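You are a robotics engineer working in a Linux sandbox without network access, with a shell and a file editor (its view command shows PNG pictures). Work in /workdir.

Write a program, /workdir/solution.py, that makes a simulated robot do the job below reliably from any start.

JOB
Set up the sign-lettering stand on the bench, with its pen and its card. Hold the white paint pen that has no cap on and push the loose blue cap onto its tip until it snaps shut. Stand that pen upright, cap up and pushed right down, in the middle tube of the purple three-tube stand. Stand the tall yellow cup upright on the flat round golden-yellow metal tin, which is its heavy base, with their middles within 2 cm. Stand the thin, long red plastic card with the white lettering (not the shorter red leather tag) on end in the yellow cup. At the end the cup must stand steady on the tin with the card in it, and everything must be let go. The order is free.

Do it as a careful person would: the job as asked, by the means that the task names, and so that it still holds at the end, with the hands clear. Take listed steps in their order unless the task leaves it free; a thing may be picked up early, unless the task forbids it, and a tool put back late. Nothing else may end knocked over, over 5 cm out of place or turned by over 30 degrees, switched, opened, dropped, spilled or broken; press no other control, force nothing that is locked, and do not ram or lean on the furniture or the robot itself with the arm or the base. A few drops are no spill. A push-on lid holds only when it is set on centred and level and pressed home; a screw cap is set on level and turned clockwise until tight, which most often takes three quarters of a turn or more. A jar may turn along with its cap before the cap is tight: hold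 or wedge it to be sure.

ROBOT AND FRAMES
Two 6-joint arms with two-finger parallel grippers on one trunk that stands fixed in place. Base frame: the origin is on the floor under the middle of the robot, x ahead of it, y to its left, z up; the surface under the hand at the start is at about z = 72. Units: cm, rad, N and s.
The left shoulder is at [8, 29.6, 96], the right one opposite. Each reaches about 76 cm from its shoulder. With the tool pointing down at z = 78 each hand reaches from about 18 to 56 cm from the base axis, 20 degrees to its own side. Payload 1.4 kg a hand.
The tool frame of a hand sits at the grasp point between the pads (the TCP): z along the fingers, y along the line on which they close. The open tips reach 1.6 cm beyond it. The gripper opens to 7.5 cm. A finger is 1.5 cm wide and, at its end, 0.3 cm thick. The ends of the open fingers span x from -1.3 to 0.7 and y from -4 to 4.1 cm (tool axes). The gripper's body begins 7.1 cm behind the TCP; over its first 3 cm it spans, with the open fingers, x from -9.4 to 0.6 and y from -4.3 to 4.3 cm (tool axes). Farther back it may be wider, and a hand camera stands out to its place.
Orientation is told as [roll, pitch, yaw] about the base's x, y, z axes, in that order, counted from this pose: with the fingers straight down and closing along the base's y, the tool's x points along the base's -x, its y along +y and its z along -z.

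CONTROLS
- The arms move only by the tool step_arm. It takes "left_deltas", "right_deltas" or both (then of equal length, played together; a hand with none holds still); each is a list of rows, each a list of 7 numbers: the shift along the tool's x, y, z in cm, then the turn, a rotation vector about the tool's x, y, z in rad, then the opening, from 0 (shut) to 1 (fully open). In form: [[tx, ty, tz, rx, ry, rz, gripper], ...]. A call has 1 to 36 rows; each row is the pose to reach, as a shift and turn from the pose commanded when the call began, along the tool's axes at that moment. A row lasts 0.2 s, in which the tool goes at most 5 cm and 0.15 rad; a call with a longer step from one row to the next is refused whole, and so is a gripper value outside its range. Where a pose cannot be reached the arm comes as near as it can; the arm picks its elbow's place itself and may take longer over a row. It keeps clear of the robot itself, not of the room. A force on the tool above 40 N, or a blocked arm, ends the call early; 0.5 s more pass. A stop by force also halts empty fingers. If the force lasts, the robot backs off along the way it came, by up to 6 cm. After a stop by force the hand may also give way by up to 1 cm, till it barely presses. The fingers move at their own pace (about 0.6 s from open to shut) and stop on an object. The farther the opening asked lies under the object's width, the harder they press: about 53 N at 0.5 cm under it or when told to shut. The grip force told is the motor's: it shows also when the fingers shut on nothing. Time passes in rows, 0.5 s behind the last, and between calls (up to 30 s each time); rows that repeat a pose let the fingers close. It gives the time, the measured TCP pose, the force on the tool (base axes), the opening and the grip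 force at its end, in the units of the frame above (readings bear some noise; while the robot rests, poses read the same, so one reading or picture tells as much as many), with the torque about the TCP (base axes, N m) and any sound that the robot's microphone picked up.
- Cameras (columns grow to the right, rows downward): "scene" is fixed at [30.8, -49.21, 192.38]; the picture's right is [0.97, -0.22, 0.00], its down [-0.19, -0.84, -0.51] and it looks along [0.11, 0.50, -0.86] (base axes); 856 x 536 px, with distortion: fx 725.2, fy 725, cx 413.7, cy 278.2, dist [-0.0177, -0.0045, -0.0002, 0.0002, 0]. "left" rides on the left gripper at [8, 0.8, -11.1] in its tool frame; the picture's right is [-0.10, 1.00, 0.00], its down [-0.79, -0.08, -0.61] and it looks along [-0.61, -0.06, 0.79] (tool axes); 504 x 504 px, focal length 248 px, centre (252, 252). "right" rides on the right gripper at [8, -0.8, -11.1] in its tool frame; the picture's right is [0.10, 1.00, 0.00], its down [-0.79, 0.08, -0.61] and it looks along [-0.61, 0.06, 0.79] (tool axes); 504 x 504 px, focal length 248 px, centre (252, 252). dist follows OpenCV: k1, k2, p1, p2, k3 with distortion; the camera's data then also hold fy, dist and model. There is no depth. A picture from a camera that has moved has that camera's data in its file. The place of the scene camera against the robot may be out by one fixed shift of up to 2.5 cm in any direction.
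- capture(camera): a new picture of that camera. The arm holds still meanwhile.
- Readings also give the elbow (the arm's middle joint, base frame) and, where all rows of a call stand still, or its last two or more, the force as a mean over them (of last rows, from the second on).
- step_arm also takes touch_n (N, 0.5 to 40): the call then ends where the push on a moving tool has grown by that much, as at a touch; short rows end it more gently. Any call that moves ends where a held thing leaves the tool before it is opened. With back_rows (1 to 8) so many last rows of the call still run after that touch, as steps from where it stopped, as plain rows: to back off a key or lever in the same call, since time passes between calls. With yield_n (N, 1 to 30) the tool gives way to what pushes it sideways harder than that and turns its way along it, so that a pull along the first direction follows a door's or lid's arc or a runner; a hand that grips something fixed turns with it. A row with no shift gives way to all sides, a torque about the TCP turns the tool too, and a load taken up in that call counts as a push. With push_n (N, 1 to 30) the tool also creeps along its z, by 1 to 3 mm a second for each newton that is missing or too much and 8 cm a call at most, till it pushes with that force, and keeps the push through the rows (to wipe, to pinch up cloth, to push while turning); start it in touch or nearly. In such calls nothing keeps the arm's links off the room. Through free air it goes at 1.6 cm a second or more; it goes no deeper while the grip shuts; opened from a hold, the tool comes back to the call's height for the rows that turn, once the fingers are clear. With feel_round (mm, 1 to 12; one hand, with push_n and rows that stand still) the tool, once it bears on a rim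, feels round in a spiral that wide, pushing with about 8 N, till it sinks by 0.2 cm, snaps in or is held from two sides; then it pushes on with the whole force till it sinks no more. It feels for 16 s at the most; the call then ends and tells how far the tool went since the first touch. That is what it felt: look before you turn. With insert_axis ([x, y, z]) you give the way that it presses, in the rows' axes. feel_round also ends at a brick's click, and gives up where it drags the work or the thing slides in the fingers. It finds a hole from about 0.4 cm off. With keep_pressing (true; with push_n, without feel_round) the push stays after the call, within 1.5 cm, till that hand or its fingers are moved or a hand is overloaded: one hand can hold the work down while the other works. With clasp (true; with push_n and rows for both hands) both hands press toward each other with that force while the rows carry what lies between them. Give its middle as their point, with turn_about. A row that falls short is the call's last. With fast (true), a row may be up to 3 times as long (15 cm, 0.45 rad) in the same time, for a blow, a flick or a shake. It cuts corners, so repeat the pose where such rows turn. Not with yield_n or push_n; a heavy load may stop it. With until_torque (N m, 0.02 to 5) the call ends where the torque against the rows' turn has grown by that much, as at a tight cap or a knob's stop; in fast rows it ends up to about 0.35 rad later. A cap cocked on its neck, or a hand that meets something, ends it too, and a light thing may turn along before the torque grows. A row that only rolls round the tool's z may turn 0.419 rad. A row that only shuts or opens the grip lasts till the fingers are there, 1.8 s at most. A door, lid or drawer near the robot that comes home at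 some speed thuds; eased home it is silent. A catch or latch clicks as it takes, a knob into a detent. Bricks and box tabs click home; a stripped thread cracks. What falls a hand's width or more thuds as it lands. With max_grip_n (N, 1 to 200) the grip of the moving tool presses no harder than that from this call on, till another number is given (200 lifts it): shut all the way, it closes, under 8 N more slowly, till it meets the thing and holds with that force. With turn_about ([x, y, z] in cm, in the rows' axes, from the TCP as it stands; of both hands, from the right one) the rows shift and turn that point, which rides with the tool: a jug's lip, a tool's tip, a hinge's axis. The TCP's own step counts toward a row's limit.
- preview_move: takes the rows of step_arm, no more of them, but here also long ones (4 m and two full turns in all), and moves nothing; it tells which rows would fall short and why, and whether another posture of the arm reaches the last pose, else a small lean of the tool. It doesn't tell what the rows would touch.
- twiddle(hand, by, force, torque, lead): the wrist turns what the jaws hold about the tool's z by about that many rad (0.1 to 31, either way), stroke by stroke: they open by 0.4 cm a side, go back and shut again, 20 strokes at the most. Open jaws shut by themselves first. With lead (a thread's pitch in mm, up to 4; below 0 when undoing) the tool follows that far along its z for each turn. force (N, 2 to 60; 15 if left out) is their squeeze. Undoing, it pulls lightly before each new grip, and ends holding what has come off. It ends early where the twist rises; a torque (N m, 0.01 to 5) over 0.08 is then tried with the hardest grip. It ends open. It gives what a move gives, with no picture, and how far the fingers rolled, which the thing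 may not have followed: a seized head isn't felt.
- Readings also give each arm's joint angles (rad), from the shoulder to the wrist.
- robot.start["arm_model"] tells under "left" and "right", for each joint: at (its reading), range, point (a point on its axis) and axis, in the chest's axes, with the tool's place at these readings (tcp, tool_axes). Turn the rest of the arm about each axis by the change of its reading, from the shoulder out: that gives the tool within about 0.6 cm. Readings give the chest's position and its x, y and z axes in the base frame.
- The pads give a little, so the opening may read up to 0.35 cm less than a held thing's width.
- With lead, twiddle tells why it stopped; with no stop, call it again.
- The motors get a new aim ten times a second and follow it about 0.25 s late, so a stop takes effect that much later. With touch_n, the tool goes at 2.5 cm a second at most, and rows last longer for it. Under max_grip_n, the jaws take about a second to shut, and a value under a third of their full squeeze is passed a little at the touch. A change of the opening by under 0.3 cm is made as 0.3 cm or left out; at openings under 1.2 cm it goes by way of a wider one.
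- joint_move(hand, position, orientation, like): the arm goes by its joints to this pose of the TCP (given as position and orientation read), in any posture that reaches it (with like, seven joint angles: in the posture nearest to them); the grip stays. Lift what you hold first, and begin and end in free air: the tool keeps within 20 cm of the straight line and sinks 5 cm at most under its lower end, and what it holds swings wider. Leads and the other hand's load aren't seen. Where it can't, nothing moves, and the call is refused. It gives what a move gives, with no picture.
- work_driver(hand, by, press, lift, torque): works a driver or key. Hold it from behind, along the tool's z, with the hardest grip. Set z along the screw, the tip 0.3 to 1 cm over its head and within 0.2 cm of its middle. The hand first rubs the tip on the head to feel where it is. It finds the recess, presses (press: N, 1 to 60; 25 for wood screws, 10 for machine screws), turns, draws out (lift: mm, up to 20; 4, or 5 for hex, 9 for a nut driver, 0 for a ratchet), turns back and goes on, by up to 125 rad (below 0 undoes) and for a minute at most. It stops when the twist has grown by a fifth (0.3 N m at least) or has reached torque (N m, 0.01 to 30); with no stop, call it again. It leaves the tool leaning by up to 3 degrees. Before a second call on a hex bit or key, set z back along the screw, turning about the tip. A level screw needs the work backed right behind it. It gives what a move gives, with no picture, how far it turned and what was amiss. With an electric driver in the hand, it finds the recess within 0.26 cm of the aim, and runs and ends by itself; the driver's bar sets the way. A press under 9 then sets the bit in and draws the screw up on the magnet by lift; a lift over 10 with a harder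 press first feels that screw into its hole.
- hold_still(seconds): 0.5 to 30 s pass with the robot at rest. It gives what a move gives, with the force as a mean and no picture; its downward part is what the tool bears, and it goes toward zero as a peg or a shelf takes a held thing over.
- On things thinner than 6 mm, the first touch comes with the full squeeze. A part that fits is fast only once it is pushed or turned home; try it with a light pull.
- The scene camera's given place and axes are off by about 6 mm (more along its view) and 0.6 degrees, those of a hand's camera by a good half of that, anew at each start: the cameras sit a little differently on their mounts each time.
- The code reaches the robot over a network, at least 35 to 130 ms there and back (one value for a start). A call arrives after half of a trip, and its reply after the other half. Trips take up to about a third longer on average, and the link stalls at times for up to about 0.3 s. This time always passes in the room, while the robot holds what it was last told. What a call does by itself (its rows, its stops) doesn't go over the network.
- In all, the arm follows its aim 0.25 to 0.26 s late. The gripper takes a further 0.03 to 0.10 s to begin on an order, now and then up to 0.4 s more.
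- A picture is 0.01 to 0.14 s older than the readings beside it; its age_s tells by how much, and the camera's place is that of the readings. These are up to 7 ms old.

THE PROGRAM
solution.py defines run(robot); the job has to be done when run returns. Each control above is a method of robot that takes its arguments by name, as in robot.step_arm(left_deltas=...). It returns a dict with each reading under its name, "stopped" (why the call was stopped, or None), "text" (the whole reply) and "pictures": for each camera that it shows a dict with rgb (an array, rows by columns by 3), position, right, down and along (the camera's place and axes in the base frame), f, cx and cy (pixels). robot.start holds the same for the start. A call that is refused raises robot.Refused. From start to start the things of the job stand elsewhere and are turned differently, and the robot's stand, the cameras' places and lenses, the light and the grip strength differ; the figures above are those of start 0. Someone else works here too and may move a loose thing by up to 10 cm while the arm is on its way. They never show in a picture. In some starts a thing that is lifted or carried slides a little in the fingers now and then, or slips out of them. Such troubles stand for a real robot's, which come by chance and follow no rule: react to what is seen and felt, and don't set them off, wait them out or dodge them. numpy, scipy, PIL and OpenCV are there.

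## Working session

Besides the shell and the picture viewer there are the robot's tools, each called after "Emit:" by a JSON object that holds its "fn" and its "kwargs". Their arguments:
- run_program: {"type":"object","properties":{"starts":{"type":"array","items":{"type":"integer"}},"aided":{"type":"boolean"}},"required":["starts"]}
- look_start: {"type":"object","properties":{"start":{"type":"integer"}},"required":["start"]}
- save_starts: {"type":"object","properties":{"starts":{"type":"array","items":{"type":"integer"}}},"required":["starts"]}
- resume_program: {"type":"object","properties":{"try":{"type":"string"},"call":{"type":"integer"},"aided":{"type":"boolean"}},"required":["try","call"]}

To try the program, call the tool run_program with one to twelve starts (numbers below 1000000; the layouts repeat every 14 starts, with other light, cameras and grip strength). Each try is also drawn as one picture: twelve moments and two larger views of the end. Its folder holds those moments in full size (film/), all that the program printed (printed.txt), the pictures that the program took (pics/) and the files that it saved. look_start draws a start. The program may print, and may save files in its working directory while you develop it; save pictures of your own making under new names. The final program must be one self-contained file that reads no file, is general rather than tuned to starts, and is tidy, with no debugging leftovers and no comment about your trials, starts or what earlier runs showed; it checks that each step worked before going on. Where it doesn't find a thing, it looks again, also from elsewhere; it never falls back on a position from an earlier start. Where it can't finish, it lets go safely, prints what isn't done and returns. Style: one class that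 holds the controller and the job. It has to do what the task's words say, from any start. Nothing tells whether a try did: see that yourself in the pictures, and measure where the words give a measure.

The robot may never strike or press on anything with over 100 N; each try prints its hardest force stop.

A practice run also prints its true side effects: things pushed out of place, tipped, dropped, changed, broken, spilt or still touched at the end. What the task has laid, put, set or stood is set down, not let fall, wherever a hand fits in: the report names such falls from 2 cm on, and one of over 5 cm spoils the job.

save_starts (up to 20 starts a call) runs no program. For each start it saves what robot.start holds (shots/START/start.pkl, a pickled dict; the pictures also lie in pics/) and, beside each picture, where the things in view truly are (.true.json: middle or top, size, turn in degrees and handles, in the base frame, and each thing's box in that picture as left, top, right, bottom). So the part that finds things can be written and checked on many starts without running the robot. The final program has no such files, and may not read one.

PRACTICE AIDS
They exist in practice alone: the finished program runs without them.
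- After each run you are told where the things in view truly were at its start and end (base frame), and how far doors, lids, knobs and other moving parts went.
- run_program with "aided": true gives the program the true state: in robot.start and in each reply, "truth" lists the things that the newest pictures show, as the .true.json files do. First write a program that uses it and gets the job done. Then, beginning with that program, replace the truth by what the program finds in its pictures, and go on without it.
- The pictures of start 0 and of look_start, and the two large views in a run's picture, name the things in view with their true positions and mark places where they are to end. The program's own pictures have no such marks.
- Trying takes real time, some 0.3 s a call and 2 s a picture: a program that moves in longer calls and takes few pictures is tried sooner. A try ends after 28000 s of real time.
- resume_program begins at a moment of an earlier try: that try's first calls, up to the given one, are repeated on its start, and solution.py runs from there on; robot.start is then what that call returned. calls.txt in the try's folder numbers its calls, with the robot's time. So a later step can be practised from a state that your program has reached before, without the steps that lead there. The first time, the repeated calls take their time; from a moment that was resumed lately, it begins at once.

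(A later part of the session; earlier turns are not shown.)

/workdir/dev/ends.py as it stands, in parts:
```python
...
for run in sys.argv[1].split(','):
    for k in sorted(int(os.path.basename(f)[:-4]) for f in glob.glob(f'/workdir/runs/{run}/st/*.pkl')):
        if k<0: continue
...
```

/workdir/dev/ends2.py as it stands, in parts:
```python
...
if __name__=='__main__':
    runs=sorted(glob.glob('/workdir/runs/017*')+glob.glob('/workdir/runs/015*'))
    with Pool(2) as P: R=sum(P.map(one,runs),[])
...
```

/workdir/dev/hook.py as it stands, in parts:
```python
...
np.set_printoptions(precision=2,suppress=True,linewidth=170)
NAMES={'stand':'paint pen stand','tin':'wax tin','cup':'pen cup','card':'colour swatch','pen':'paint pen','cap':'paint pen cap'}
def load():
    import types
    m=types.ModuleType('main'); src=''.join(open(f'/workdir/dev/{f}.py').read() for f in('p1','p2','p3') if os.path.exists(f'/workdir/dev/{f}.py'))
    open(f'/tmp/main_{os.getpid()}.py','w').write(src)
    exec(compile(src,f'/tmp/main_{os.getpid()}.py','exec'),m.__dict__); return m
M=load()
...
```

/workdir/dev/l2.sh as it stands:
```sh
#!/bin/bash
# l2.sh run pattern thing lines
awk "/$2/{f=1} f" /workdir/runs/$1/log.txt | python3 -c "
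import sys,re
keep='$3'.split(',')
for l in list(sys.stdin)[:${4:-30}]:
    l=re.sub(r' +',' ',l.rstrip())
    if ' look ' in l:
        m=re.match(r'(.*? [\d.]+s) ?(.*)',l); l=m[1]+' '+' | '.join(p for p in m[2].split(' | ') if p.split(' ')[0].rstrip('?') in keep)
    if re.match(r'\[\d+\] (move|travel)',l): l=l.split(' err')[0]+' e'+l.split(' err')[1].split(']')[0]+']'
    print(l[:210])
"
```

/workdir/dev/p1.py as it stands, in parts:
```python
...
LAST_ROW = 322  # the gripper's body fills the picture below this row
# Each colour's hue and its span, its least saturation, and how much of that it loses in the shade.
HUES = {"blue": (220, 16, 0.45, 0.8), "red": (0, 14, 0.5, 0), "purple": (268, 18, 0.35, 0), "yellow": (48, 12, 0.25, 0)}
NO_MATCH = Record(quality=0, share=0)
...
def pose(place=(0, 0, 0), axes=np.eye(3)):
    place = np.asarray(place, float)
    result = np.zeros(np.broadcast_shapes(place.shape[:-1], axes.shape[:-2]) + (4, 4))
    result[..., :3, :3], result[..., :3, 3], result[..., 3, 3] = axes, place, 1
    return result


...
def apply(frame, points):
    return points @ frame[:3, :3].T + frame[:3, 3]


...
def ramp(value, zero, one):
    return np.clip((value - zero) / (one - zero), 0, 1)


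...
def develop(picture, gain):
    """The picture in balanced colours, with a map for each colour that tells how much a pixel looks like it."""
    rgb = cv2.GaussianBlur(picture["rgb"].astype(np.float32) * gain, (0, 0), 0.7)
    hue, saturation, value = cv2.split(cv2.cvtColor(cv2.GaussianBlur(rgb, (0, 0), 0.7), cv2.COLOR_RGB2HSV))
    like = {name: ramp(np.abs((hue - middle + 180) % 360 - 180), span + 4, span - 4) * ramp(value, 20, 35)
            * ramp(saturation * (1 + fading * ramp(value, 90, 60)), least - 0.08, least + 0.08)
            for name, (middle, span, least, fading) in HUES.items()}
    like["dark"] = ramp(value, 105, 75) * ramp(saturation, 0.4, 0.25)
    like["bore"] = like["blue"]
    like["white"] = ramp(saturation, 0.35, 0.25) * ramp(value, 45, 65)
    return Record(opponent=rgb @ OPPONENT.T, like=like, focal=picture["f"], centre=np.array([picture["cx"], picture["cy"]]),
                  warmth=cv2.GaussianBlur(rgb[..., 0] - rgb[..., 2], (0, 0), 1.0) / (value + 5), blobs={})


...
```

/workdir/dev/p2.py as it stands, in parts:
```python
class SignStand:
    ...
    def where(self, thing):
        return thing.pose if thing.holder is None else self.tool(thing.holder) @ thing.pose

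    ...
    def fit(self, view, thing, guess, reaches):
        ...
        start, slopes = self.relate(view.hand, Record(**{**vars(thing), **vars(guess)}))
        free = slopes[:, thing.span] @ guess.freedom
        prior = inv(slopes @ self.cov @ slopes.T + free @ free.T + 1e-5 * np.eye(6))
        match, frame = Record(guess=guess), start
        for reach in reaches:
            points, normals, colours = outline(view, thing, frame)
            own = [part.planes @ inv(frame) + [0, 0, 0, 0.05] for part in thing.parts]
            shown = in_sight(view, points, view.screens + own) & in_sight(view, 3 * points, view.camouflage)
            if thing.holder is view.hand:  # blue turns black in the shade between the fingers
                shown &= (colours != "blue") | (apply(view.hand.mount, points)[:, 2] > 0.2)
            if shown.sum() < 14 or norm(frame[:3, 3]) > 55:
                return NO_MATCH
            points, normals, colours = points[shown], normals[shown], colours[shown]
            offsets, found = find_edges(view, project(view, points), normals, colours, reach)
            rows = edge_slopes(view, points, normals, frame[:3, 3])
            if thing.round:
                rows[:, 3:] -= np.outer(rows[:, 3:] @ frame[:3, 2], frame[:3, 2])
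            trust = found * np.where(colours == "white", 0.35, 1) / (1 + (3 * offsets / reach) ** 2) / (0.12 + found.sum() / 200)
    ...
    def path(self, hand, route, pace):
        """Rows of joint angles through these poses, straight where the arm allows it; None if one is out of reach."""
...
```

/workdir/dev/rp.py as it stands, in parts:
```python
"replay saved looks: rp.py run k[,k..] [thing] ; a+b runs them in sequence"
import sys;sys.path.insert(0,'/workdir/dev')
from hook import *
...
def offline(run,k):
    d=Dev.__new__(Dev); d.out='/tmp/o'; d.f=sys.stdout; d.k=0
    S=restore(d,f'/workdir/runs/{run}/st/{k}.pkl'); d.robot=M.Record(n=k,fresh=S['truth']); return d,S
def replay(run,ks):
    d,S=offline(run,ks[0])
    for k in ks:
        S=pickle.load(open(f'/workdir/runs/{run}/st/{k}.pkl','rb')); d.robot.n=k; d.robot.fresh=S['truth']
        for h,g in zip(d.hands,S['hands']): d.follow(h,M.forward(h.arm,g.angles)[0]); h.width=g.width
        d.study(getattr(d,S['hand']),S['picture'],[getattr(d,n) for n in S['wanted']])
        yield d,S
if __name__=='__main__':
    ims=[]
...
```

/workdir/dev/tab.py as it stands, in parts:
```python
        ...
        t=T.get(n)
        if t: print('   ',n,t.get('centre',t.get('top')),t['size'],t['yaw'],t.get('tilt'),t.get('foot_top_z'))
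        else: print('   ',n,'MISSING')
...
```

```bash
cd /workdir; export OMP_NUM_THREADS=1 OPENBLAS_NUM_THREADS=1; dev/l2.sh 021_start1004 "^.216. look" card 140 | grep  "FAIL\|hand_over\|take\|put\|red_in" | cut -c1-140 | head -20; dev/l2.sh 021_start1004 "^.216. look" card 240 | tail -24 | cut -c1-120; python3 dev/rp.py 021_start1004 180,184,189,193,198,200,206,209 card >/dev/null; python3 -c "
import cv2
cv2.imwrite('view/a.png',cv2.resize(cv2.imread('view/a.png'),None,fx=.8,fy=.8,interpolation=cv2.INTER_AREA))"
```

```text
[234] take left card True
[249] hand_over card
[268] hand_over card
[277] FAIL put card the card can't be brought to the cup in this grip
[277] FAIL stand_card the card can't be brought to the cup in this grip
[293] take left card True
[309] hand_over card
[321] put card
[324] red_in_cup True
[308] move left [43.6 0.8 88.9] e [ 0.09 -0.11 -0.24]
[308] release left
[309] look r ['card'] True 0.1s card q0.93 s0.8 m2[-0.32 -0.18 0.04]
[309] hand_over card
[310] travel left [33. 31.4 96. ] e [ 0.04 -0.04 0.03]
[312] travel right [53.6 5.6 93.1] e [0.16 0.08 0.06]
[313] look r ['cup', 'card'] True 0.1s card q0.92 s0.8 m0[-0.2 -0.01 0.03]
[315] move right [53.6 5.6 90.2] e [ 0.08 -0.07 0.02]
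[316] look r ['cup', 'card'] True 0.1s card q0.79 s0.8 m1[-0.25 0.01 -0.01]
[317] move right [53.6 5.6 88.1] e [-0.03 -0.06 -0.1 ]
[318] move right [53.6 5.6 81.2] e [-0.12 0.06 -0.01]
[320] grip right 1.3 w 1.29 f 0.1
[321] move right [49.8 4.1 86.9] e [ 0.14 -0.07 -0.52]
[321] release right
[321] put card
[322] travel right [ 33. -26. 96.] e [ 0.14 -0.02 -0.07]
[323] travel left [49.9 5.4 91.5] e [-0.02 -0.04 0.11]
[324] look l ['cup'] True 0.1s 
[324] red_in_cup True
[324] stand_card
[324] lay_down left
[325] travel left [33. 26. 96.] e [ 0.2 -0.04 -0.06]
[325] lay_down right
[326] travel right [ 33. -26. 96.] e [ 0.03 -0.08 -0.01]
```

View /workdir/view/a.png

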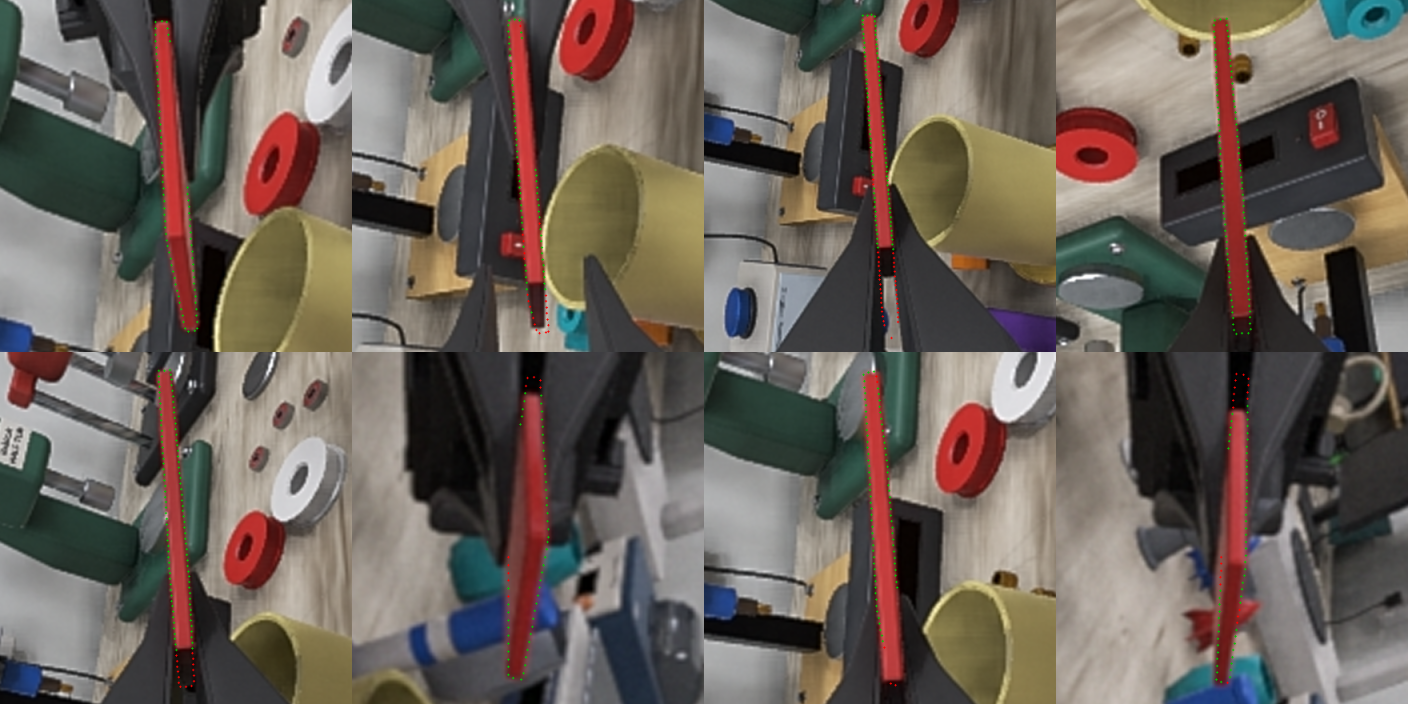

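```bash
cd /workdir; export OMP_NUM_THREADS=1 OPENBLAS_NUM_THREADS=1; cat > dev/cardseq.py <<'E'
"replay the looks while the card is held; errors of centre and axis"
import sys,glob,io;sys.path.insert(0,'/workdir/dev')
from rp import *
from multiprocessing import Pool
def one(run):
    ks=sorted(int(os.path.basename(f)[:-4]) for f in glob.glob(f'/workdir/runs/{run}/st/*.pkl')); seqs=[];prev=None
    for k in ks:
        S=pickle.load(open(f'/workdir/runs/{run}/st/{k}.pkl','rb')); c=[t for t in S['things'] if t.name=='card'][0]
        key=c.holder and (c.holder.name,c.holder.held_width>1)
        if key and key!=prev: seqs.append((key,[]))
        if key: seqs[-1][1].append(k)
        prev=key
    out=[]
    for key,seq in seqs:
        so=sys.stdout; sys.stdout=io.StringIO()
        for d,S in replay(run,seq):
            t=S['truth'].get('colour swatch')
            if not t: continue
            W=d.where(d.card); ref=d.tin.pose[:3,3]-d.robot.fresh.get('wax tin',{'centre':None})['centre'] if 'wax tin' in d.robot.fresh else None
            tilt=np.degrees(np.arccos(abs(W[2,0])))
            out.append((run,d.k,key[1],W[:3,3]-t['centre'],ref,d.fused.get('card',(d.best.get('card',(M.NO_MATCH,))[0],False))[0].quality,d.fused.get('card',(0,False))[1],'cup' in S['wanted'],M.apply(W,-3.73*M.Z)[2]-t['foot_top_z'][0]))
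        sys.stdout=so
    return out
if __name__=='__main__':
    runs=[os.path.basename(r) for r in sorted(glob.glob('/workdir/runs/021*')+glob.glob('/workdir/runs/019*')+glob.glob('/workdir/runs/017*')+glob.glob('/workdir/runs/020*'))]
    with Pool(2) as P: R=sum(P.map(one,runs),[])
    for name,sel in(('edges',[r for r in R if r[2]]),('faces',[r for r in R if not r[2]]),('put',[r for r in R if r[7] and r[4] is not None])):
        E=np.array([r[3]-(r[4] if name=='put' else 0) for r in sel]); print(name,len(sel),'fused',sum(r[6] for r in sel),'q',np.percentile([r[5] for r in sel],[5,25,50]),'mean',E.mean(0),'sd',E.std(0),'max',np.abs(E).max(0))
    print([(r[0][9:],r[1],round(float(r[3][2]),1)) for r in R if abs(r[3][2])>0.45])
E
python3 dev/cardseq.py; python3 - <<'E'
def sub(f,a,b):
    s=open(f).read(); assert s.count(a)==1,(f,a,s.count(a)); open(f,'w').write(s.replace(a,b))
sub('dev/p1.py','''# Each colour's hue and its span, its least saturation, and how much of that it loses in the shade.
HUES = {"blue": (220, 16, 0.45, 0.8), "red": (0, 14, 0.5, 0), "purple": (268, 18, 0.35, 0), "yellow": (48, 12, 0.25, 0)}''','''# Each colour's hue and its span, its least saturation, and how much of that it loses in shade and in glare.
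HUES = {"blue": (220, 16, 0.45, 0.8, 0), "red": (0, 14, 0.5, 0, 1.5), "purple": (268, 18, 0.35, 0, 0),
        "yellow": (48, 12, 0.25, 0, 0)}''')
sub('dev/p1.py','''            * ramp(saturation * (1 + fading * ramp(value, 90, 60)), least - 0.08, least + 0.08)
            for name, (middle, span, least, fading) in HUES.items()}''','''            * ramp(saturation * (1 + shade * ramp(value, 90, 60) + glare * ramp(value, 100, 150)), least - 0.08, least + 0.08)
            for name, (middle, span, least, shade, glare) in HUES.items()}''')
E
python3 dev/cardseq.py; python3 - <<'E'
def sub(f,a,b):
    s=open(f).read(); assert s.count(a)==1,(f,a,s.count(a)); open(f,'w').write(s.replace(a,b))
sub('dev/p2.py','''# blue turns black in the shade between the fingers
                shown &= (colours != "blue") | (''','''# blue and red turn black in the shade between the fingers
                shown &= ~np.isin(colours, ("blue", "red")) | (''')
E
python3 dev/cardseq.py
```

```text
edges 132 fused 130 q [0.7  0.88 0.96] mean [-0.05  0.1  -0.  ] sd [0.17 0.33 0.28] max [0.47 0.82 2.2 ]
faces 89 fused 89 q [0.72 0.89 0.96] mean [-0.11 -0.    0.03] sd [0.23 0.4  0.21] max [0.74 1.23 0.8 ]
put 43 fused 43 q [0.84 0.93 0.97] mean [-0.04  0.01  0.02] sd [0.17 0.16 0.26] max [0.6  0.59 0.83]
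[('46', 168, 0.6), ('46', 170, 0.5), ('1004', 193, -0.5), ('1004', 272, -0.5), ('1011', 200, -2.2), ('1011', 204, -2.1), ('1011', 261, -0.8), ('1011', 264, -0.8)]
edges 132 fused 132 q [0.76 0.9  0.98] mean [-0.05  0.09 -0.  ] sd [0.17 0.34 0.26] max [0.48 0.87 2.06]
faces 89 fused 89 q [0.73 0.91 0.98] mean [-0.1  -0.01  0.03] sd [0.23 0.39 0.21] max [0.75 1.23 0.8 ]
put 43 fused 43 q [0.89 0.95 0.99] mean [-0.04 -0.01  0.02] sd [0.18 0.17 0.26] max [0.6  0.59 0.83]
[('46', 168, 0.6), ('46', 170, 0.5), ('1004', 193, -0.5), ('1004', 272, -0.5), ('1011', 200, -2.1), ('1011', 204, -1.8), ('1011', 261, -0.8), ('1011', 264, -0.8)]
edges 132 fused 132 q [0.76 0.9  0.98] mean [-0.05  0.09 -0.  ] sd [0.17 0.34 0.26] max [0.48 0.87 2.06]
faces 89 fused 88 q [0.77 0.96 0.98] mean [-0.13 -0.02  0.15] sd [0.17 0.34 0.24] max [0.65 0.79 0.66]
put 43 fused 43 q [0.89 0.98 1.  ] mean [-0.1  -0.07  0.27] sd [0.09 0.1  0.21] max [0.27 0.31 0.63]
[('46', 168, 0.6), ('46', 170, 0.6), ('1000', 208, 0.5), ('1000', 212, 0.6), ('1003', 165, 0.6), ('1004', 272, 0.5), ('1006', 169, 0.5), ('1006', 173, 0.6), ('1007', 178, 0.5), ('1008', 176, 0.5), ('1009', 176, 0.7), ('1009', 178, 0.6), ('1011', 200, -2.1), ('1011', 204, -1.8), ('1011', 264, 0.6)]
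```

```bash
cd /workdir; ls; ls dev bak; wc -l dev/p1.py dev/p2.py dev/p3.py; diff bak/v21/p1.py dev/p1.py; diff bak/v21/p2.py dev/p2.py; diff bak/v21/p3.py dev/p3.py
```

```text
bak
dev
pics
runs
shots
solution.py
start0
view
bak:
p1.py
p2.py
p3.py
sol_018.py
v21

dev:
D.pkl
S.pkl
__pycache__
base.py
cardseq.py
clutter.pkl
cmp.py
crop.py
dry.py
e1.py
ends.py
ends2.py
exp1.py
fing.py
hi.py
hook.py
kin.py
l2.sh
lg.sh
mont.py
p1.py
p2.py
p3.py
pc.py
plans.txt
reg.py
rp.py
shape.py
shape2.py
sl.py
stub.py
stub_drop.py
t1.py
t10.py
t2.py
t3.py
t4.py
t5.py
t6.py
t7.py
t8.py
t9.py
tab.py
tr.py
vis.py
  363 dev/p1.py
  492 dev/p2.py
  516 dev/p3.py
 1371 total
37,38c37,39
< # Each colour's hue and its span, its least saturation, and how much of that it loses in the shade.
< HUES = {"blue": (220, 16, 0.45, 0.8), "red": (0, 14, 0.5, 0), "purple": (268, 18, 0.35, 0), "yellow": (48, 12, 0.25, 0)}
---
> # Each colour's hue and its span, its least saturation, and how much of that it loses in shade and in glare.
> HUES = {"blue": (220, 16, 0.45, 0.8, 0), "red": (0, 14, 0.5, 0, 1.5), "purple": (268, 18, 0.35, 0, 0),
>         "yellow": (48, 12, 0.25, 0, 0)}
184,185c185,186
<             * ramp(saturation * (1 + fading * ramp(value, 90, 60)), least - 0.08, least + 0.08)
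<             for name, (middle, span, least, fading) in HUES.items()}
---
>             * ramp(saturation * (1 + shade * ramp(value, 90, 60) + glare * ramp(value, 100, 150)), least - 0.08, least + 0.08)
>             for name, (middle, span, least, shade, glare) in HUES.items()}
165,166c165,166
<             if thing.holder is view.hand:  # blue turns black in the shade between the fingers
<                 shown &= (colours != "blue") | (apply(view.hand.mount, points)[:, 2] > 0.2)
---
>             if thing.holder is view.hand:  # blue and red turn black in the shade between the fingers
>                 shown &= ~np.isin(colours, ("blue", "red")) | (apply(view.hand.mount, points)[:, 2] > 0.2)
```

```bash
cd /workdir; cat dev/p1.py
```

```text
"""Sets up the sign-lettering stand.

The left hand holds the cap and the right hand the pen while the two are pushed together. The left hand then
stands the pen in the middle tube and the cup on the tin, and hands the card over to be lowered into the cup.
Things are found by fitting their outlines in the hand cameras' pictures. One Kalman filter keeps the poses
of the things together with the errors of the arms' readings. Poses are 4 x 4 matrices, lengths are in cm.
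"""

from itertools import product
from types import SimpleNamespace as Record

import cv2
import numpy as np
from numpy.linalg import inv, norm
from scipy.spatial import ConvexHull
from scipy.spatial.transform import Rotation

X, Y, Z = np.eye(3)
BENCH = 72.0
TRUNK_FRONT = 17.5  # how near a hand may come to the plate that bears the shoulders
FULL_OPENING = 7.5
JOINTS = [0, 1, 3, 4, 5, 6]
STIFFNESS = 100 * np.array([80, 80, 80, 10, 10, 10])  # N cm per rad
FRICTION_LAG = np.radians([0.2, 0.5, 0.3, 0.22, 0.25, 0.25])
JOINT_OFFSET = np.radians([1.0, 1.2, 1.5, 4.0, 2.5, 3.0])
JOINT_PLAY = np.radians([0.15, 0.2, 0.25, 0.4, 0.35, 0.4])
ON_BENCH = (5, 5, 0.04, 0.003, 0.003, 0.6)  # how far a thing may stray: shifts in cm, turns in rad
IN_HAND = (0.4, 0.08, 0.4, 0.03, 0.12, 0.03)
HOVER = 3.5  # a load is carried this high over what it passes, in case it sinks in the fingers
RETREAT = 7.0  # the fingers come from so far back, and go back as far
PADS = np.array([-0.2, 0, 1.1])  # where the fingers bear on a thing, in tool axes

# A finger's outline in tool axes; y counts outward from its inner face.
FINGER = np.array([[0.66, 2.2, -4.5], [0.66, 1.14, -2], [0.66, 0.74, -1], [0.66, 0.28, 1.63], [0.66, 0, 1.63],
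                   [-0.43, 0, 1.63], [-1.87, 0, 0], [-2.71, 0, -1.5], [-5.58, 0, -4]])
LAST_ROW = 322  # the gripper's body fills the picture below this row
# Each colour's hue and its span, its least saturation, and how much of that it loses in shade and in glare.
HUES = {"blue": (220, 16, 0.45, 0.8, 0), "red": (0, 14, 0.5, 0, 1.5), "purple": (268, 18, 0.35, 0, 0),
        "yellow": (48, 12, 0.25, 0, 0)}
NO_MATCH = Record(quality=0, share=0)
OPPONENT = np.array([[0.4, 0.4, 0.4], [1.4, -1.4, 0], [0.8, 0.8, -1.6]], np.float32)

# Measures along each thing's own z, from its middle.
PEN_TAIL, PEN_BAND, PEN_SHOULDER, PEN_NECK, PEN_TIP = -6.12, (1.44, 2.28), 3.26, 5.06, 6.17
PEN_RADIUS, CAP_RADIUS, CAP_BORE, CAP_END = 0.79, 0.86, 0.56, 2.0
CAP_SEAT = PEN_SHOULDER + CAP_END
CARD_THICKNESS = 0.3


def rot(vector):
    vector = np.array(vector, float)
    return Rotation.from_rotvec(vector.reshape(-1, 3)).as_matrix().reshape(vector.shape + (3,))


def pose(place=(0, 0, 0), axes=np.eye(3)):
    place = np.asarray(place, float)
    result = np.zeros(np.broadcast_shapes(place.shape[:-1], axes.shape[:-2]) + (4, 4))
    result[..., :3, :3], result[..., :3, 3], result[..., 3, 3] = axes, place, 1
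    return result


def turn(axis, degrees):
    return pose(axes=rot(np.multiply.outer(np.radians(degrees), axis)))


def hand_pose(place, yaw, tilt):
    """Fingers down, then tilted away from the camera's side, then turned about the vertical."""
    return pose(place) @ turn(Z, yaw) @ turn(Y, 180 - np.asarray(tilt))


def apply(frame, points):
    return points @ frame[:3, :3].T + frame[:3, 3]


def twist(start, end):
    """The shift and the rotation vector that lead from one pose to another."""
    return np.r_[end[:3, 3] - start[:3, 3], Rotation.from_matrix(end[:3, :3] @ start[:3, :3].T).as_rotvec()]


def nudge(frame, step):
    return pose(frame[:3, 3] + step[:3], rot(step[3:]) @ frame[:3, :3])


def swing(start, end):
    """The smallest rotation vector that turns one direction into another."""
    axis = np.cross(start, end)
    return axis / (norm(axis) + 1e-12) * np.arctan2(norm(axis), start @ end)


def heading(vector):
    return np.degrees(np.arctan2(vector[1], vector[0]))


def grid(*values):
    return np.array(list(product(*values)), float).T


def ramp(value, zero, one):
    return np.clip((value - zero) / (one - zero), 0, 1)


def solid(corners, colour=None):
    """A convex body: its corners, its bounding planes and a sparse cover of its edges with points."""
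    hull = ConvexHull(corners)
    ends = corners[np.vstack([hull.simplices[:, pair] for pair in ([0, 1], [1, 2], [0, 2])])]
    cover = np.vstack([ends[:, 0] * share + ends[:, 1] * (1 - share) for share in np.linspace(0, 1, 9)])
    cover = cover[np.unique(np.floor(cover / 1.3), axis=0, return_index=True)[1]]
    return Record(corners=corners, colour=colour, planes=np.unique(hull.equations.round(4), axis=0),
                  cover=np.vstack([cover, corners[:: 1 + len(corners) // 24]]))


def lathe(profile, colour=None, x=0.0):
    angle = np.arange(36) * np.pi / 18
    return solid(np.vstack([np.c_[x + r * np.cos(angle), r * np.sin(angle), np.full(36, z)] for r, z in profile]), colour)


def block(xs, ys, zs, colour=None):
    return solid(grid(xs, ys, zs).T, colour)


def cap_body(z):
    return lathe([(CAP_RADIUS, z - CAP_END), (CAP_RADIUS, z + CAP_END - 0.18), (0.68, z + CAP_END)], "blue")


def catalogue():
    """The things of the job. A rest is a way to lie on the bench, the usual one first. Mark and patch are the
    middle of the thing's colour and the range of its area as seen, in square cm. A thing is held at its handle and
    stood with its foot on its support's seat; it has to pass the support's rim within the tolerance. A mouth is
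    given by its height, a radius on its rim and one inside, and how many times brighter the rim is at the least."""
    upright, lying = lambda height: pose(height * Z), lambda height: pose(height * Z) @ turn(Y, 90)
    barrel = lathe([(PEN_RADIUS, PEN_TAIL), (PEN_RADIUS, PEN_SHOULDER - 0.13), (0.65, PEN_SHOULDER)], "white")
    neck = lathe([(0.52, PEN_SHOULDER), (0.52, PEN_NECK - 0.12), (0.4, PEN_NECK)], "white")
    nib = lathe([(0.21, PEN_NECK), (0.08, PEN_TIP)], "blue")
    tubes = [lathe([(1.53, -2.2), (1.53, 2.35)], "purple", x) for x in (-5, 0, 5)]
    plate = block((-7.4, 7.4), (-3.42, 3.42), (-2.4, -1.8), "purple")
    tin = lathe([(4.16, -1), (4.16, 0.57), (3.73, 1)], "yellow")
    cup = lathe([(3.2, -4.5), (3.2, 4.5)], "yellow")
    card = block((-0.15, 0.15), (-1.47, 1.47), (-3.73, 3.73), "red")
    plain = dict(mark=np.zeros(3), round=True, mouth=None, support=None, pose=None, holder=None,
                 freedom=np.zeros((6, 6)), doubt=0)
    things = {name: Record(**{**plain, "name": name, **traits}) for name, traits in {
        "stand": dict(parts=[plate] + tubes, colour="purple", rests=[upright(2.4)], patch=(25, 200), mark=-Z, round=False,
                      rim=2.35, seat=-1.6, tolerance=0.15),
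        "tin": dict(parts=[tin], colour="yellow", rests=[upright(1)], patch=(15, 180), rim=1, seat=1, tolerance=0.4),
        "cup": dict(parts=[cup], colour="yellow", rests=[upright(4.5), lying(3.2)], patch=(15, 180), mouth=(4.5, 3.03, 2.4, 1.17),
                    width=6.4, handle=1.6, foot=-4.5, rim=4.5, seat=-4.1, tolerance=0.4),
        "card": dict(parts=[card], colour="red", rests=[lying(0.16), lying(1.47) @ turn(Z, 90)], patch=(3, 32), round=False,
                     width=2.95, handle=2.8, foot=-3.73),
        "pen": dict(parts=[barrel, neck, nib], colour="blue", rests=[lying(0.8)], patch=(0.35, 2.6), mark=1.86 * Z,
                    width=2 * PEN_RADIUS, handle=CAP_SEAT + 1.3, foot=PEN_TAIL),
        "cap": dict(parts=[cap_body(0)], colour="blue", rests=[upright(CAP_END), lying(0.87)], patch=(1.5, 12),
                    mouth=(-CAP_END, 0.68, 0.3, 1.8), width=2 * CAP_RADIUS, handle=1.3),
    }.items()}
    for name, support in (("pen", "stand"), ("cup", "tin"), ("card", "cup")):
        things[name].support = things[support]
    return things


def gripper_parts():
    """The two convex pieces of a finger on the +y side, and the fixed parts of a hand."""
    def piece(sections):
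        return solid(np.array([[x, y, z] for z, back, thick in sections for x in (0.66, back) for y in (0, thick)]))

    finger = [piece([(1.63, -0.43, 0.28), (0, -1.87, 0.56), (-1.5, -2.71, 0.9)]),
              piece([(-1.5, -2.71, 0.9), (-4.5, -6.2, 2.2), (-6.8, -9.2, 2.4)])]
    fixed = [block((-9.4, 0.7), (-4.8, 4.8), (-11, -6.8)), lathe([(3.6, -26), (3.6, -11)], x=-4.4),
             block((0, 9.8), (-2.6, 2.6), (-14, -9.3))]
    return finger, fixed


def project(view, points):
    return points[:, :2] / np.maximum(points[:, 2:], 0.5) * view.focal + view.centre


def sample(image, pixels):
    pixels = pixels.astype(np.float32)
    return cv2.remap(image, pixels[..., 0], pixels[..., 1], cv2.INTER_LINEAR, borderMode=cv2.BORDER_REPLICATE)


def develop(picture, gain):
    """The picture in balanced colours, with a map for each colour that tells how much a pixel looks like it."""
    rgb = cv2.GaussianBlur(picture["rgb"].astype(np.float32) * gain, (0, 0), 0.7)
    hue, saturation, value = cv2.split(cv2.cvtColor(cv2.GaussianBlur(rgb, (0, 0), 0.7), cv2.COLOR_RGB2HSV))
    like = {name: ramp(np.abs((hue - middle + 180) % 360 - 180), span + 4, span - 4) * ramp(value, 20, 35)
            * ramp(saturation * (1 + shade * ramp(value, 90, 60) + glare * ramp(value, 100, 150)), least - 0.08, least + 0.08)
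            for name, (middle, span, least, shade, glare) in HUES.items()}
    like["dark"] = ramp(value, 105, 75) * ramp(saturation, 0.4, 0.25)
    like["bore"] = like["blue"]
    like["white"] = ramp(saturation, 0.35, 0.25) * ramp(value, 45, 65)
    return Record(opponent=rgb @ OPPONENT.T, like=like, focal=picture["f"], centre=np.array([picture["cx"], picture["cy"]]),
                  warmth=cv2.GaussianBlur(rgb[..., 0] - rgb[..., 2], (0, 0), 1.0) / (value + 5), blobs={})


def blobs(view, colour):
    """The middles and areas of the patches of one colour."""
    if colour not in view.blobs:
        mask = (view.like[colour][:LAST_ROW] > 0.5).astype(np.uint8)
        _, _, stats, middles = cv2.connectedComponentsWithStats(mask)
        view.blobs[colour] = [(middle, area) for middle, area in zip(middles[1:], stats[1:, 4]) if area >= 10]
    return view.blobs[colour]


def outline(view, thing, frame):
    """Points on the outline of a thing at this pose in the camera's axes, with their outward normals in the
    picture and the colour that lies inside of them."""
    shapes = []
    for part in thing.parts:
        corners = apply(frame, part.corners)
        corners = corners[cv2.convexHull(project(view, corners).astype(np.float32), returnPoints=False)[:, 0]]
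        pixels = project(view, corners)
        sides = np.roll(pixels, -1, 0) - pixels
        lengths = norm(sides, axis=1) + 1e-9
        shapes.append((corners, pixels, sides[:, ::-1] * [1, -1] / lengths[:, None], lengths))
    points, normals, colours = [], [], []
    for index, (corners, _, outward, lengths) in enumerate(shapes):
        run = np.r_[0, np.cumsum(lengths)]
        marks = np.arange(min(1.2, run[-1] / 2), run[-1], max(2.5, run[-1] / 160))
        side = np.clip(np.searchsorted(run, marks) - 1, 0, len(lengths) - 1)
        first, second, share = corners[side], np.roll(corners, -1, 0)[side], (marks - run[side]) / lengths[side]
        share = share * first[:, 2] / (share * first[:, 2] + (1 - share) * second[:, 2] + 1e-9)
        spots = first + (second - first) * share[:, None]
        free = np.ones(len(spots), bool)
        for other, (_, pixels, bounds, _) in enumerate(shapes):
            if other != index and thing.parts[other].colour == thing.parts[index].colour:
                beyond = (project(view, spots) @ bounds.T - (pixels * bounds).sum(1)).max(1)
                free &= beyond > (1.5 if other < index else -0.3)
        points.append(spots[free])
        normals.append(outward[side][free])
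        colours += [thing.parts[index].colour] * free.sum()
    points, normals, colours = np.vstack(points), np.vstack(normals), np.array(colours)
    axis, angle = frame[:3, 2], np.arange(24) * np.pi / 12
    radial = np.c_[np.cos(angle), np.sin(angle)] @ frame[:3, :2].T
    rings = []
    if thing.name == "pen":
        height = (points - frame[:3, 3]) @ axis
        colours = np.where((PEN_BAND[0] < height) & (height < PEN_BAND[1]), "blue", colours)
        rings = [(PEN_RADIUS, z, radial, way * axis, "blue") for z, way in zip(PEN_BAND, (-1, 1))]
    elif thing.name == "cap":
        rings = [(CAP_BORE, -CAP_END, -axis, -radial, "bore")]
    for radius, z, surface, outward, colour in rings:
        spots = frame[:3, 3] + radius * radial + z * axis
        facing, pixels = (surface * spots).sum(1) / norm(spots, axis=1) < -0.3, project(view, spots)
        across = (project(view, spots + 0.01 * np.cross(axis, radial)) - pixels)[:, ::-1] * [1, -1]
        across *= np.sign((across * (project(view, spots + 0.01 * outward) - pixels)).sum(1))[:, None]
        across /= norm(across, axis=1)[:, None] + 1e-12
        points, normals = np.vstack([points, spots[facing]]), np.vstack([normals, across[facing]])
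        colours = np.append(colours, np.full(facing.sum(), colour))
    return points, normals, colours


def in_sight(view, points, screens):
    """Which points lie in the picture and behind none of the screens, each given by its bounding planes."""
    pixels = project(view, points)
    clear = (points[:, 2] > 3) & (pixels.min(1) > 5) & (pixels[:, 0] < 2 * view.centre[0] - 5) & (pixels[:, 1] < LAST_ROW)
    for planes in screens:
        slope = points @ planes[:, :3].T + 1e-9
        crossing = -planes[:, 3] / slope
        enter = np.where(slope < 0, crossing, 0).max(1)
        leave = np.where(slope > 0, crossing, 1).min(1)
        clear &= np.maximum(enter, 0) >= np.minimum(leave, 0.98)
    return clear


def back_to_front(view, thing, frame):
    """Whether the end of a hollow thing that faces the camera is open where this pose has it shut, or the reverse."""
    height, rim, inner, contrast = thing.mouth
    end, angle = -np.sign(frame[:3, 2] @ frame[:3, 3]) * abs(height), np.arange(24) * np.pi / 12
    rings = [apply(frame, np.c_[radius * np.cos(angle), radius * np.sin(angle), np.full(24, end)]) for radius in (rim, inner)]
    middle = rings[0].mean(0)
    if -np.sign(end) * frame[:3, 2] @ middle < 0.33 * norm(middle) or not in_sight(view, rings[0], view.screens).all():
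        return False
    on_rim, inside = (sample(view.opponent, project(view, ring)[None])[0, :, 0] + 3 for ring in rings)
    return (np.median(on_rim / inside) > contrast) != (end == height)


def find_edges(view, pixels, normals, colours, reach):
    """How far along its normal the edge of its colour lies from each pixel, and how sure that is: 1 if the
    colours on its two sides are right, 0.5 for any edge close by where colour tells little, 0 for none."""
    steps = np.arange(-reach - 3, reach + 3.01, 0.5)
    lines = pixels[:, None] + normals[:, None] * steps[None, :, None]
    along = normals[:, None, ::-1] * [1, -1]
    shades = np.mean([sample(view.opponent, lines + side * along) for side in (-1, 0, 1)], 0)
    contrast = norm(shades[:, 8:-4] - shades[:, 4:-8], axis=2)
    like, white = np.zeros(lines.shape[:2], np.float32), colours == "white"
    for colour in set(colours):
        like[colours == colour] = sample(view.like[colour], lines[colours == colour])
    if white.any():
        warmth = sample(view.warmth, lines[white])
        like[white] *= ramp(warmth - min(0.05, np.percentile(warmth, 20)), 0.08, 0.04)
    steps, count, each = steps[6:-6], len(steps) - 12, np.arange(len(pixels))
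    inside, outside = (np.mean([like[:, i:i + count] for i in range(first, first + 4)], 0) for first in (0, 9))
    border = inside * (1 - np.where(white, 0.6, 1)[:, None] * outside)
    faint = (white | (colours == "bore")) & (reach <= 4)
    best = (np.sqrt(contrast) * (border + 0.5 * faint[:, None]) * np.exp(-0.5 * (steps / reach) ** 2)).argmax(1)
    for _ in range(3):
        best = np.clip(best, 1, count - 2)
        best += np.argmax([contrast[each, best + i] for i in (-1, 0, 1)], 0) - 1
    found = (best > 0) & (best < count - 1)
    best = np.clip(best, 1, count - 2)
    before, peak, after = (contrast[each, best + i] for i in (-1, 0, 1))
    offsets = steps[best] + 0.5 * np.clip(0.5 * (before - after) / (before - 2 * peak + after - 1e-6), -1, 1)
    return offsets, (found & (peak > 7)) * np.maximum(border[each, best] > 0.25, 0.5 * faint)


def edge_slopes(view, points, normals, pivot):
    """How the edges move along their normals as the points shift, and turn about the pivot."""
    shift = np.c_[normals, -(normals * points[:, :2]).sum(1) / points[:, 2]] * view.focal / points[:, 2:]
    return np.c_[shift, np.cross(points - pivot, shift)]


def arm_model(model, chest):
    """An arm's joints at the start, with the point where its last two axes meet."""
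    at, limits, point, axis = (np.array(model[key], float)[JOINTS] for key in ("at", "range", "point", "axis"))
    point, axis = point + chest, axis / norm(axis, axis=1)[:, None]
    home = pose(model["tcp"] + chest, Rotation.from_matrix(np.array(model["tool_axes"]).T).as_matrix())
    wrist = point[5] + axis[5] * ((point[4] - point[5]) @ axis[5])
    return Record(at=at, limits=limits, point=point, axis=axis, home=home, wrist=wrist)


def forward(arm, angles):
    """The tool's pose and the Jacobian at these joint angles."""
    frame, points, axes = pose(0 * angles[..., :3]), [], []
    for point, axis, turned in zip(arm.point, arm.axis, np.moveaxis(rot(arm.axis * (angles - arm.at)[..., None]), -3, 0)):
        points.append(frame[..., :3, :] @ np.r_[point, 1])
        axes.append(frame[..., :3, :3] @ axis)
        frame = frame @ pose(point - turned @ point, turned)
    frame = frame @ arm.home
    return frame, np.moveaxis(np.concatenate([np.cross(axes, frame[..., :3, 3] - np.array(points)), axes], -1), 0, -1)


def strain(arm, angles, point, force):
    """How far the joints' aims must lead the joints for the hand to press with a force at a point."""
    frame, jacobian = forward(arm, angles)
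    wrench = np.concatenate([force, np.cross(point - frame[..., :3, 3], force)], -1)
    return (wrench[..., None] * jacobian).sum(-2) / STIFFNESS


def inverse(arm, frames):
    """The joint angles for tool poses, and how far the elbow is from being stretched out (below 0: out of reach)."""
    normal = arm.axis[1]

    def in_plane(vector):
        return vector @ (Z + 1j * np.cross(normal, Z))

    moved = frames.reshape(-1, 4, 4) @ inv(arm.home)
    wrist = moved[:, :3] @ np.r_[arm.wrist, 1] - arm.point[0]
    base = np.angle(wrist @ (X + 1j * Y) / ((arm.wrist - arm.point[0]) @ (X + 1j * Y)))
    undo = rot(np.outer(-base, Z))
    wrist, axes = (undo @ wrist[..., None])[..., 0], undo @ moved[:, :3, :3]
    last = axes @ arm.axis[5]
    bend = np.arccos(np.clip(last @ normal, -1, 1)) - np.arccos(arm.axis[5] @ normal)
    pitch = np.angle(in_plane(last) / in_plane(arm.axis[5]))
    span = in_plane(wrist - arm.point[1] + arm.point[0]) - in_plane(arm.wrist - arm.point[3]) * np.exp(1j * pitch)
    upper, lower = in_plane(arm.point[2] - arm.point[1]), in_plane(arm.point[3] - arm.point[2])
    cosine = (abs(span) ** 2 - abs(upper) ** 2 - abs(lower) ** 2) / (2 * abs(upper * lower))
    elbow = np.arccos(np.clip(cosine, -1, 1)) - np.angle(lower / upper)
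    shoulder = np.angle(span / (upper + lower * np.exp(1j * elbow)))
    rest = (rot(np.outer(pitch, normal)) @ rot(np.outer(bend, arm.axis[4]))).swapaxes(1, 2) @ axes
    angles = arm.at + np.c_[base * arm.axis[0, 2], shoulder, elbow, pitch - shoulder - elbow, bend,
                            Rotation.from_matrix(rest).as_rotvec() @ arm.axis[5]]
    angles[:, [3, 5]] = (angles[:, [3, 5]] + np.pi) % (2 * np.pi) - np.pi
    return angles, 2 * (0.96 - cosine)
```

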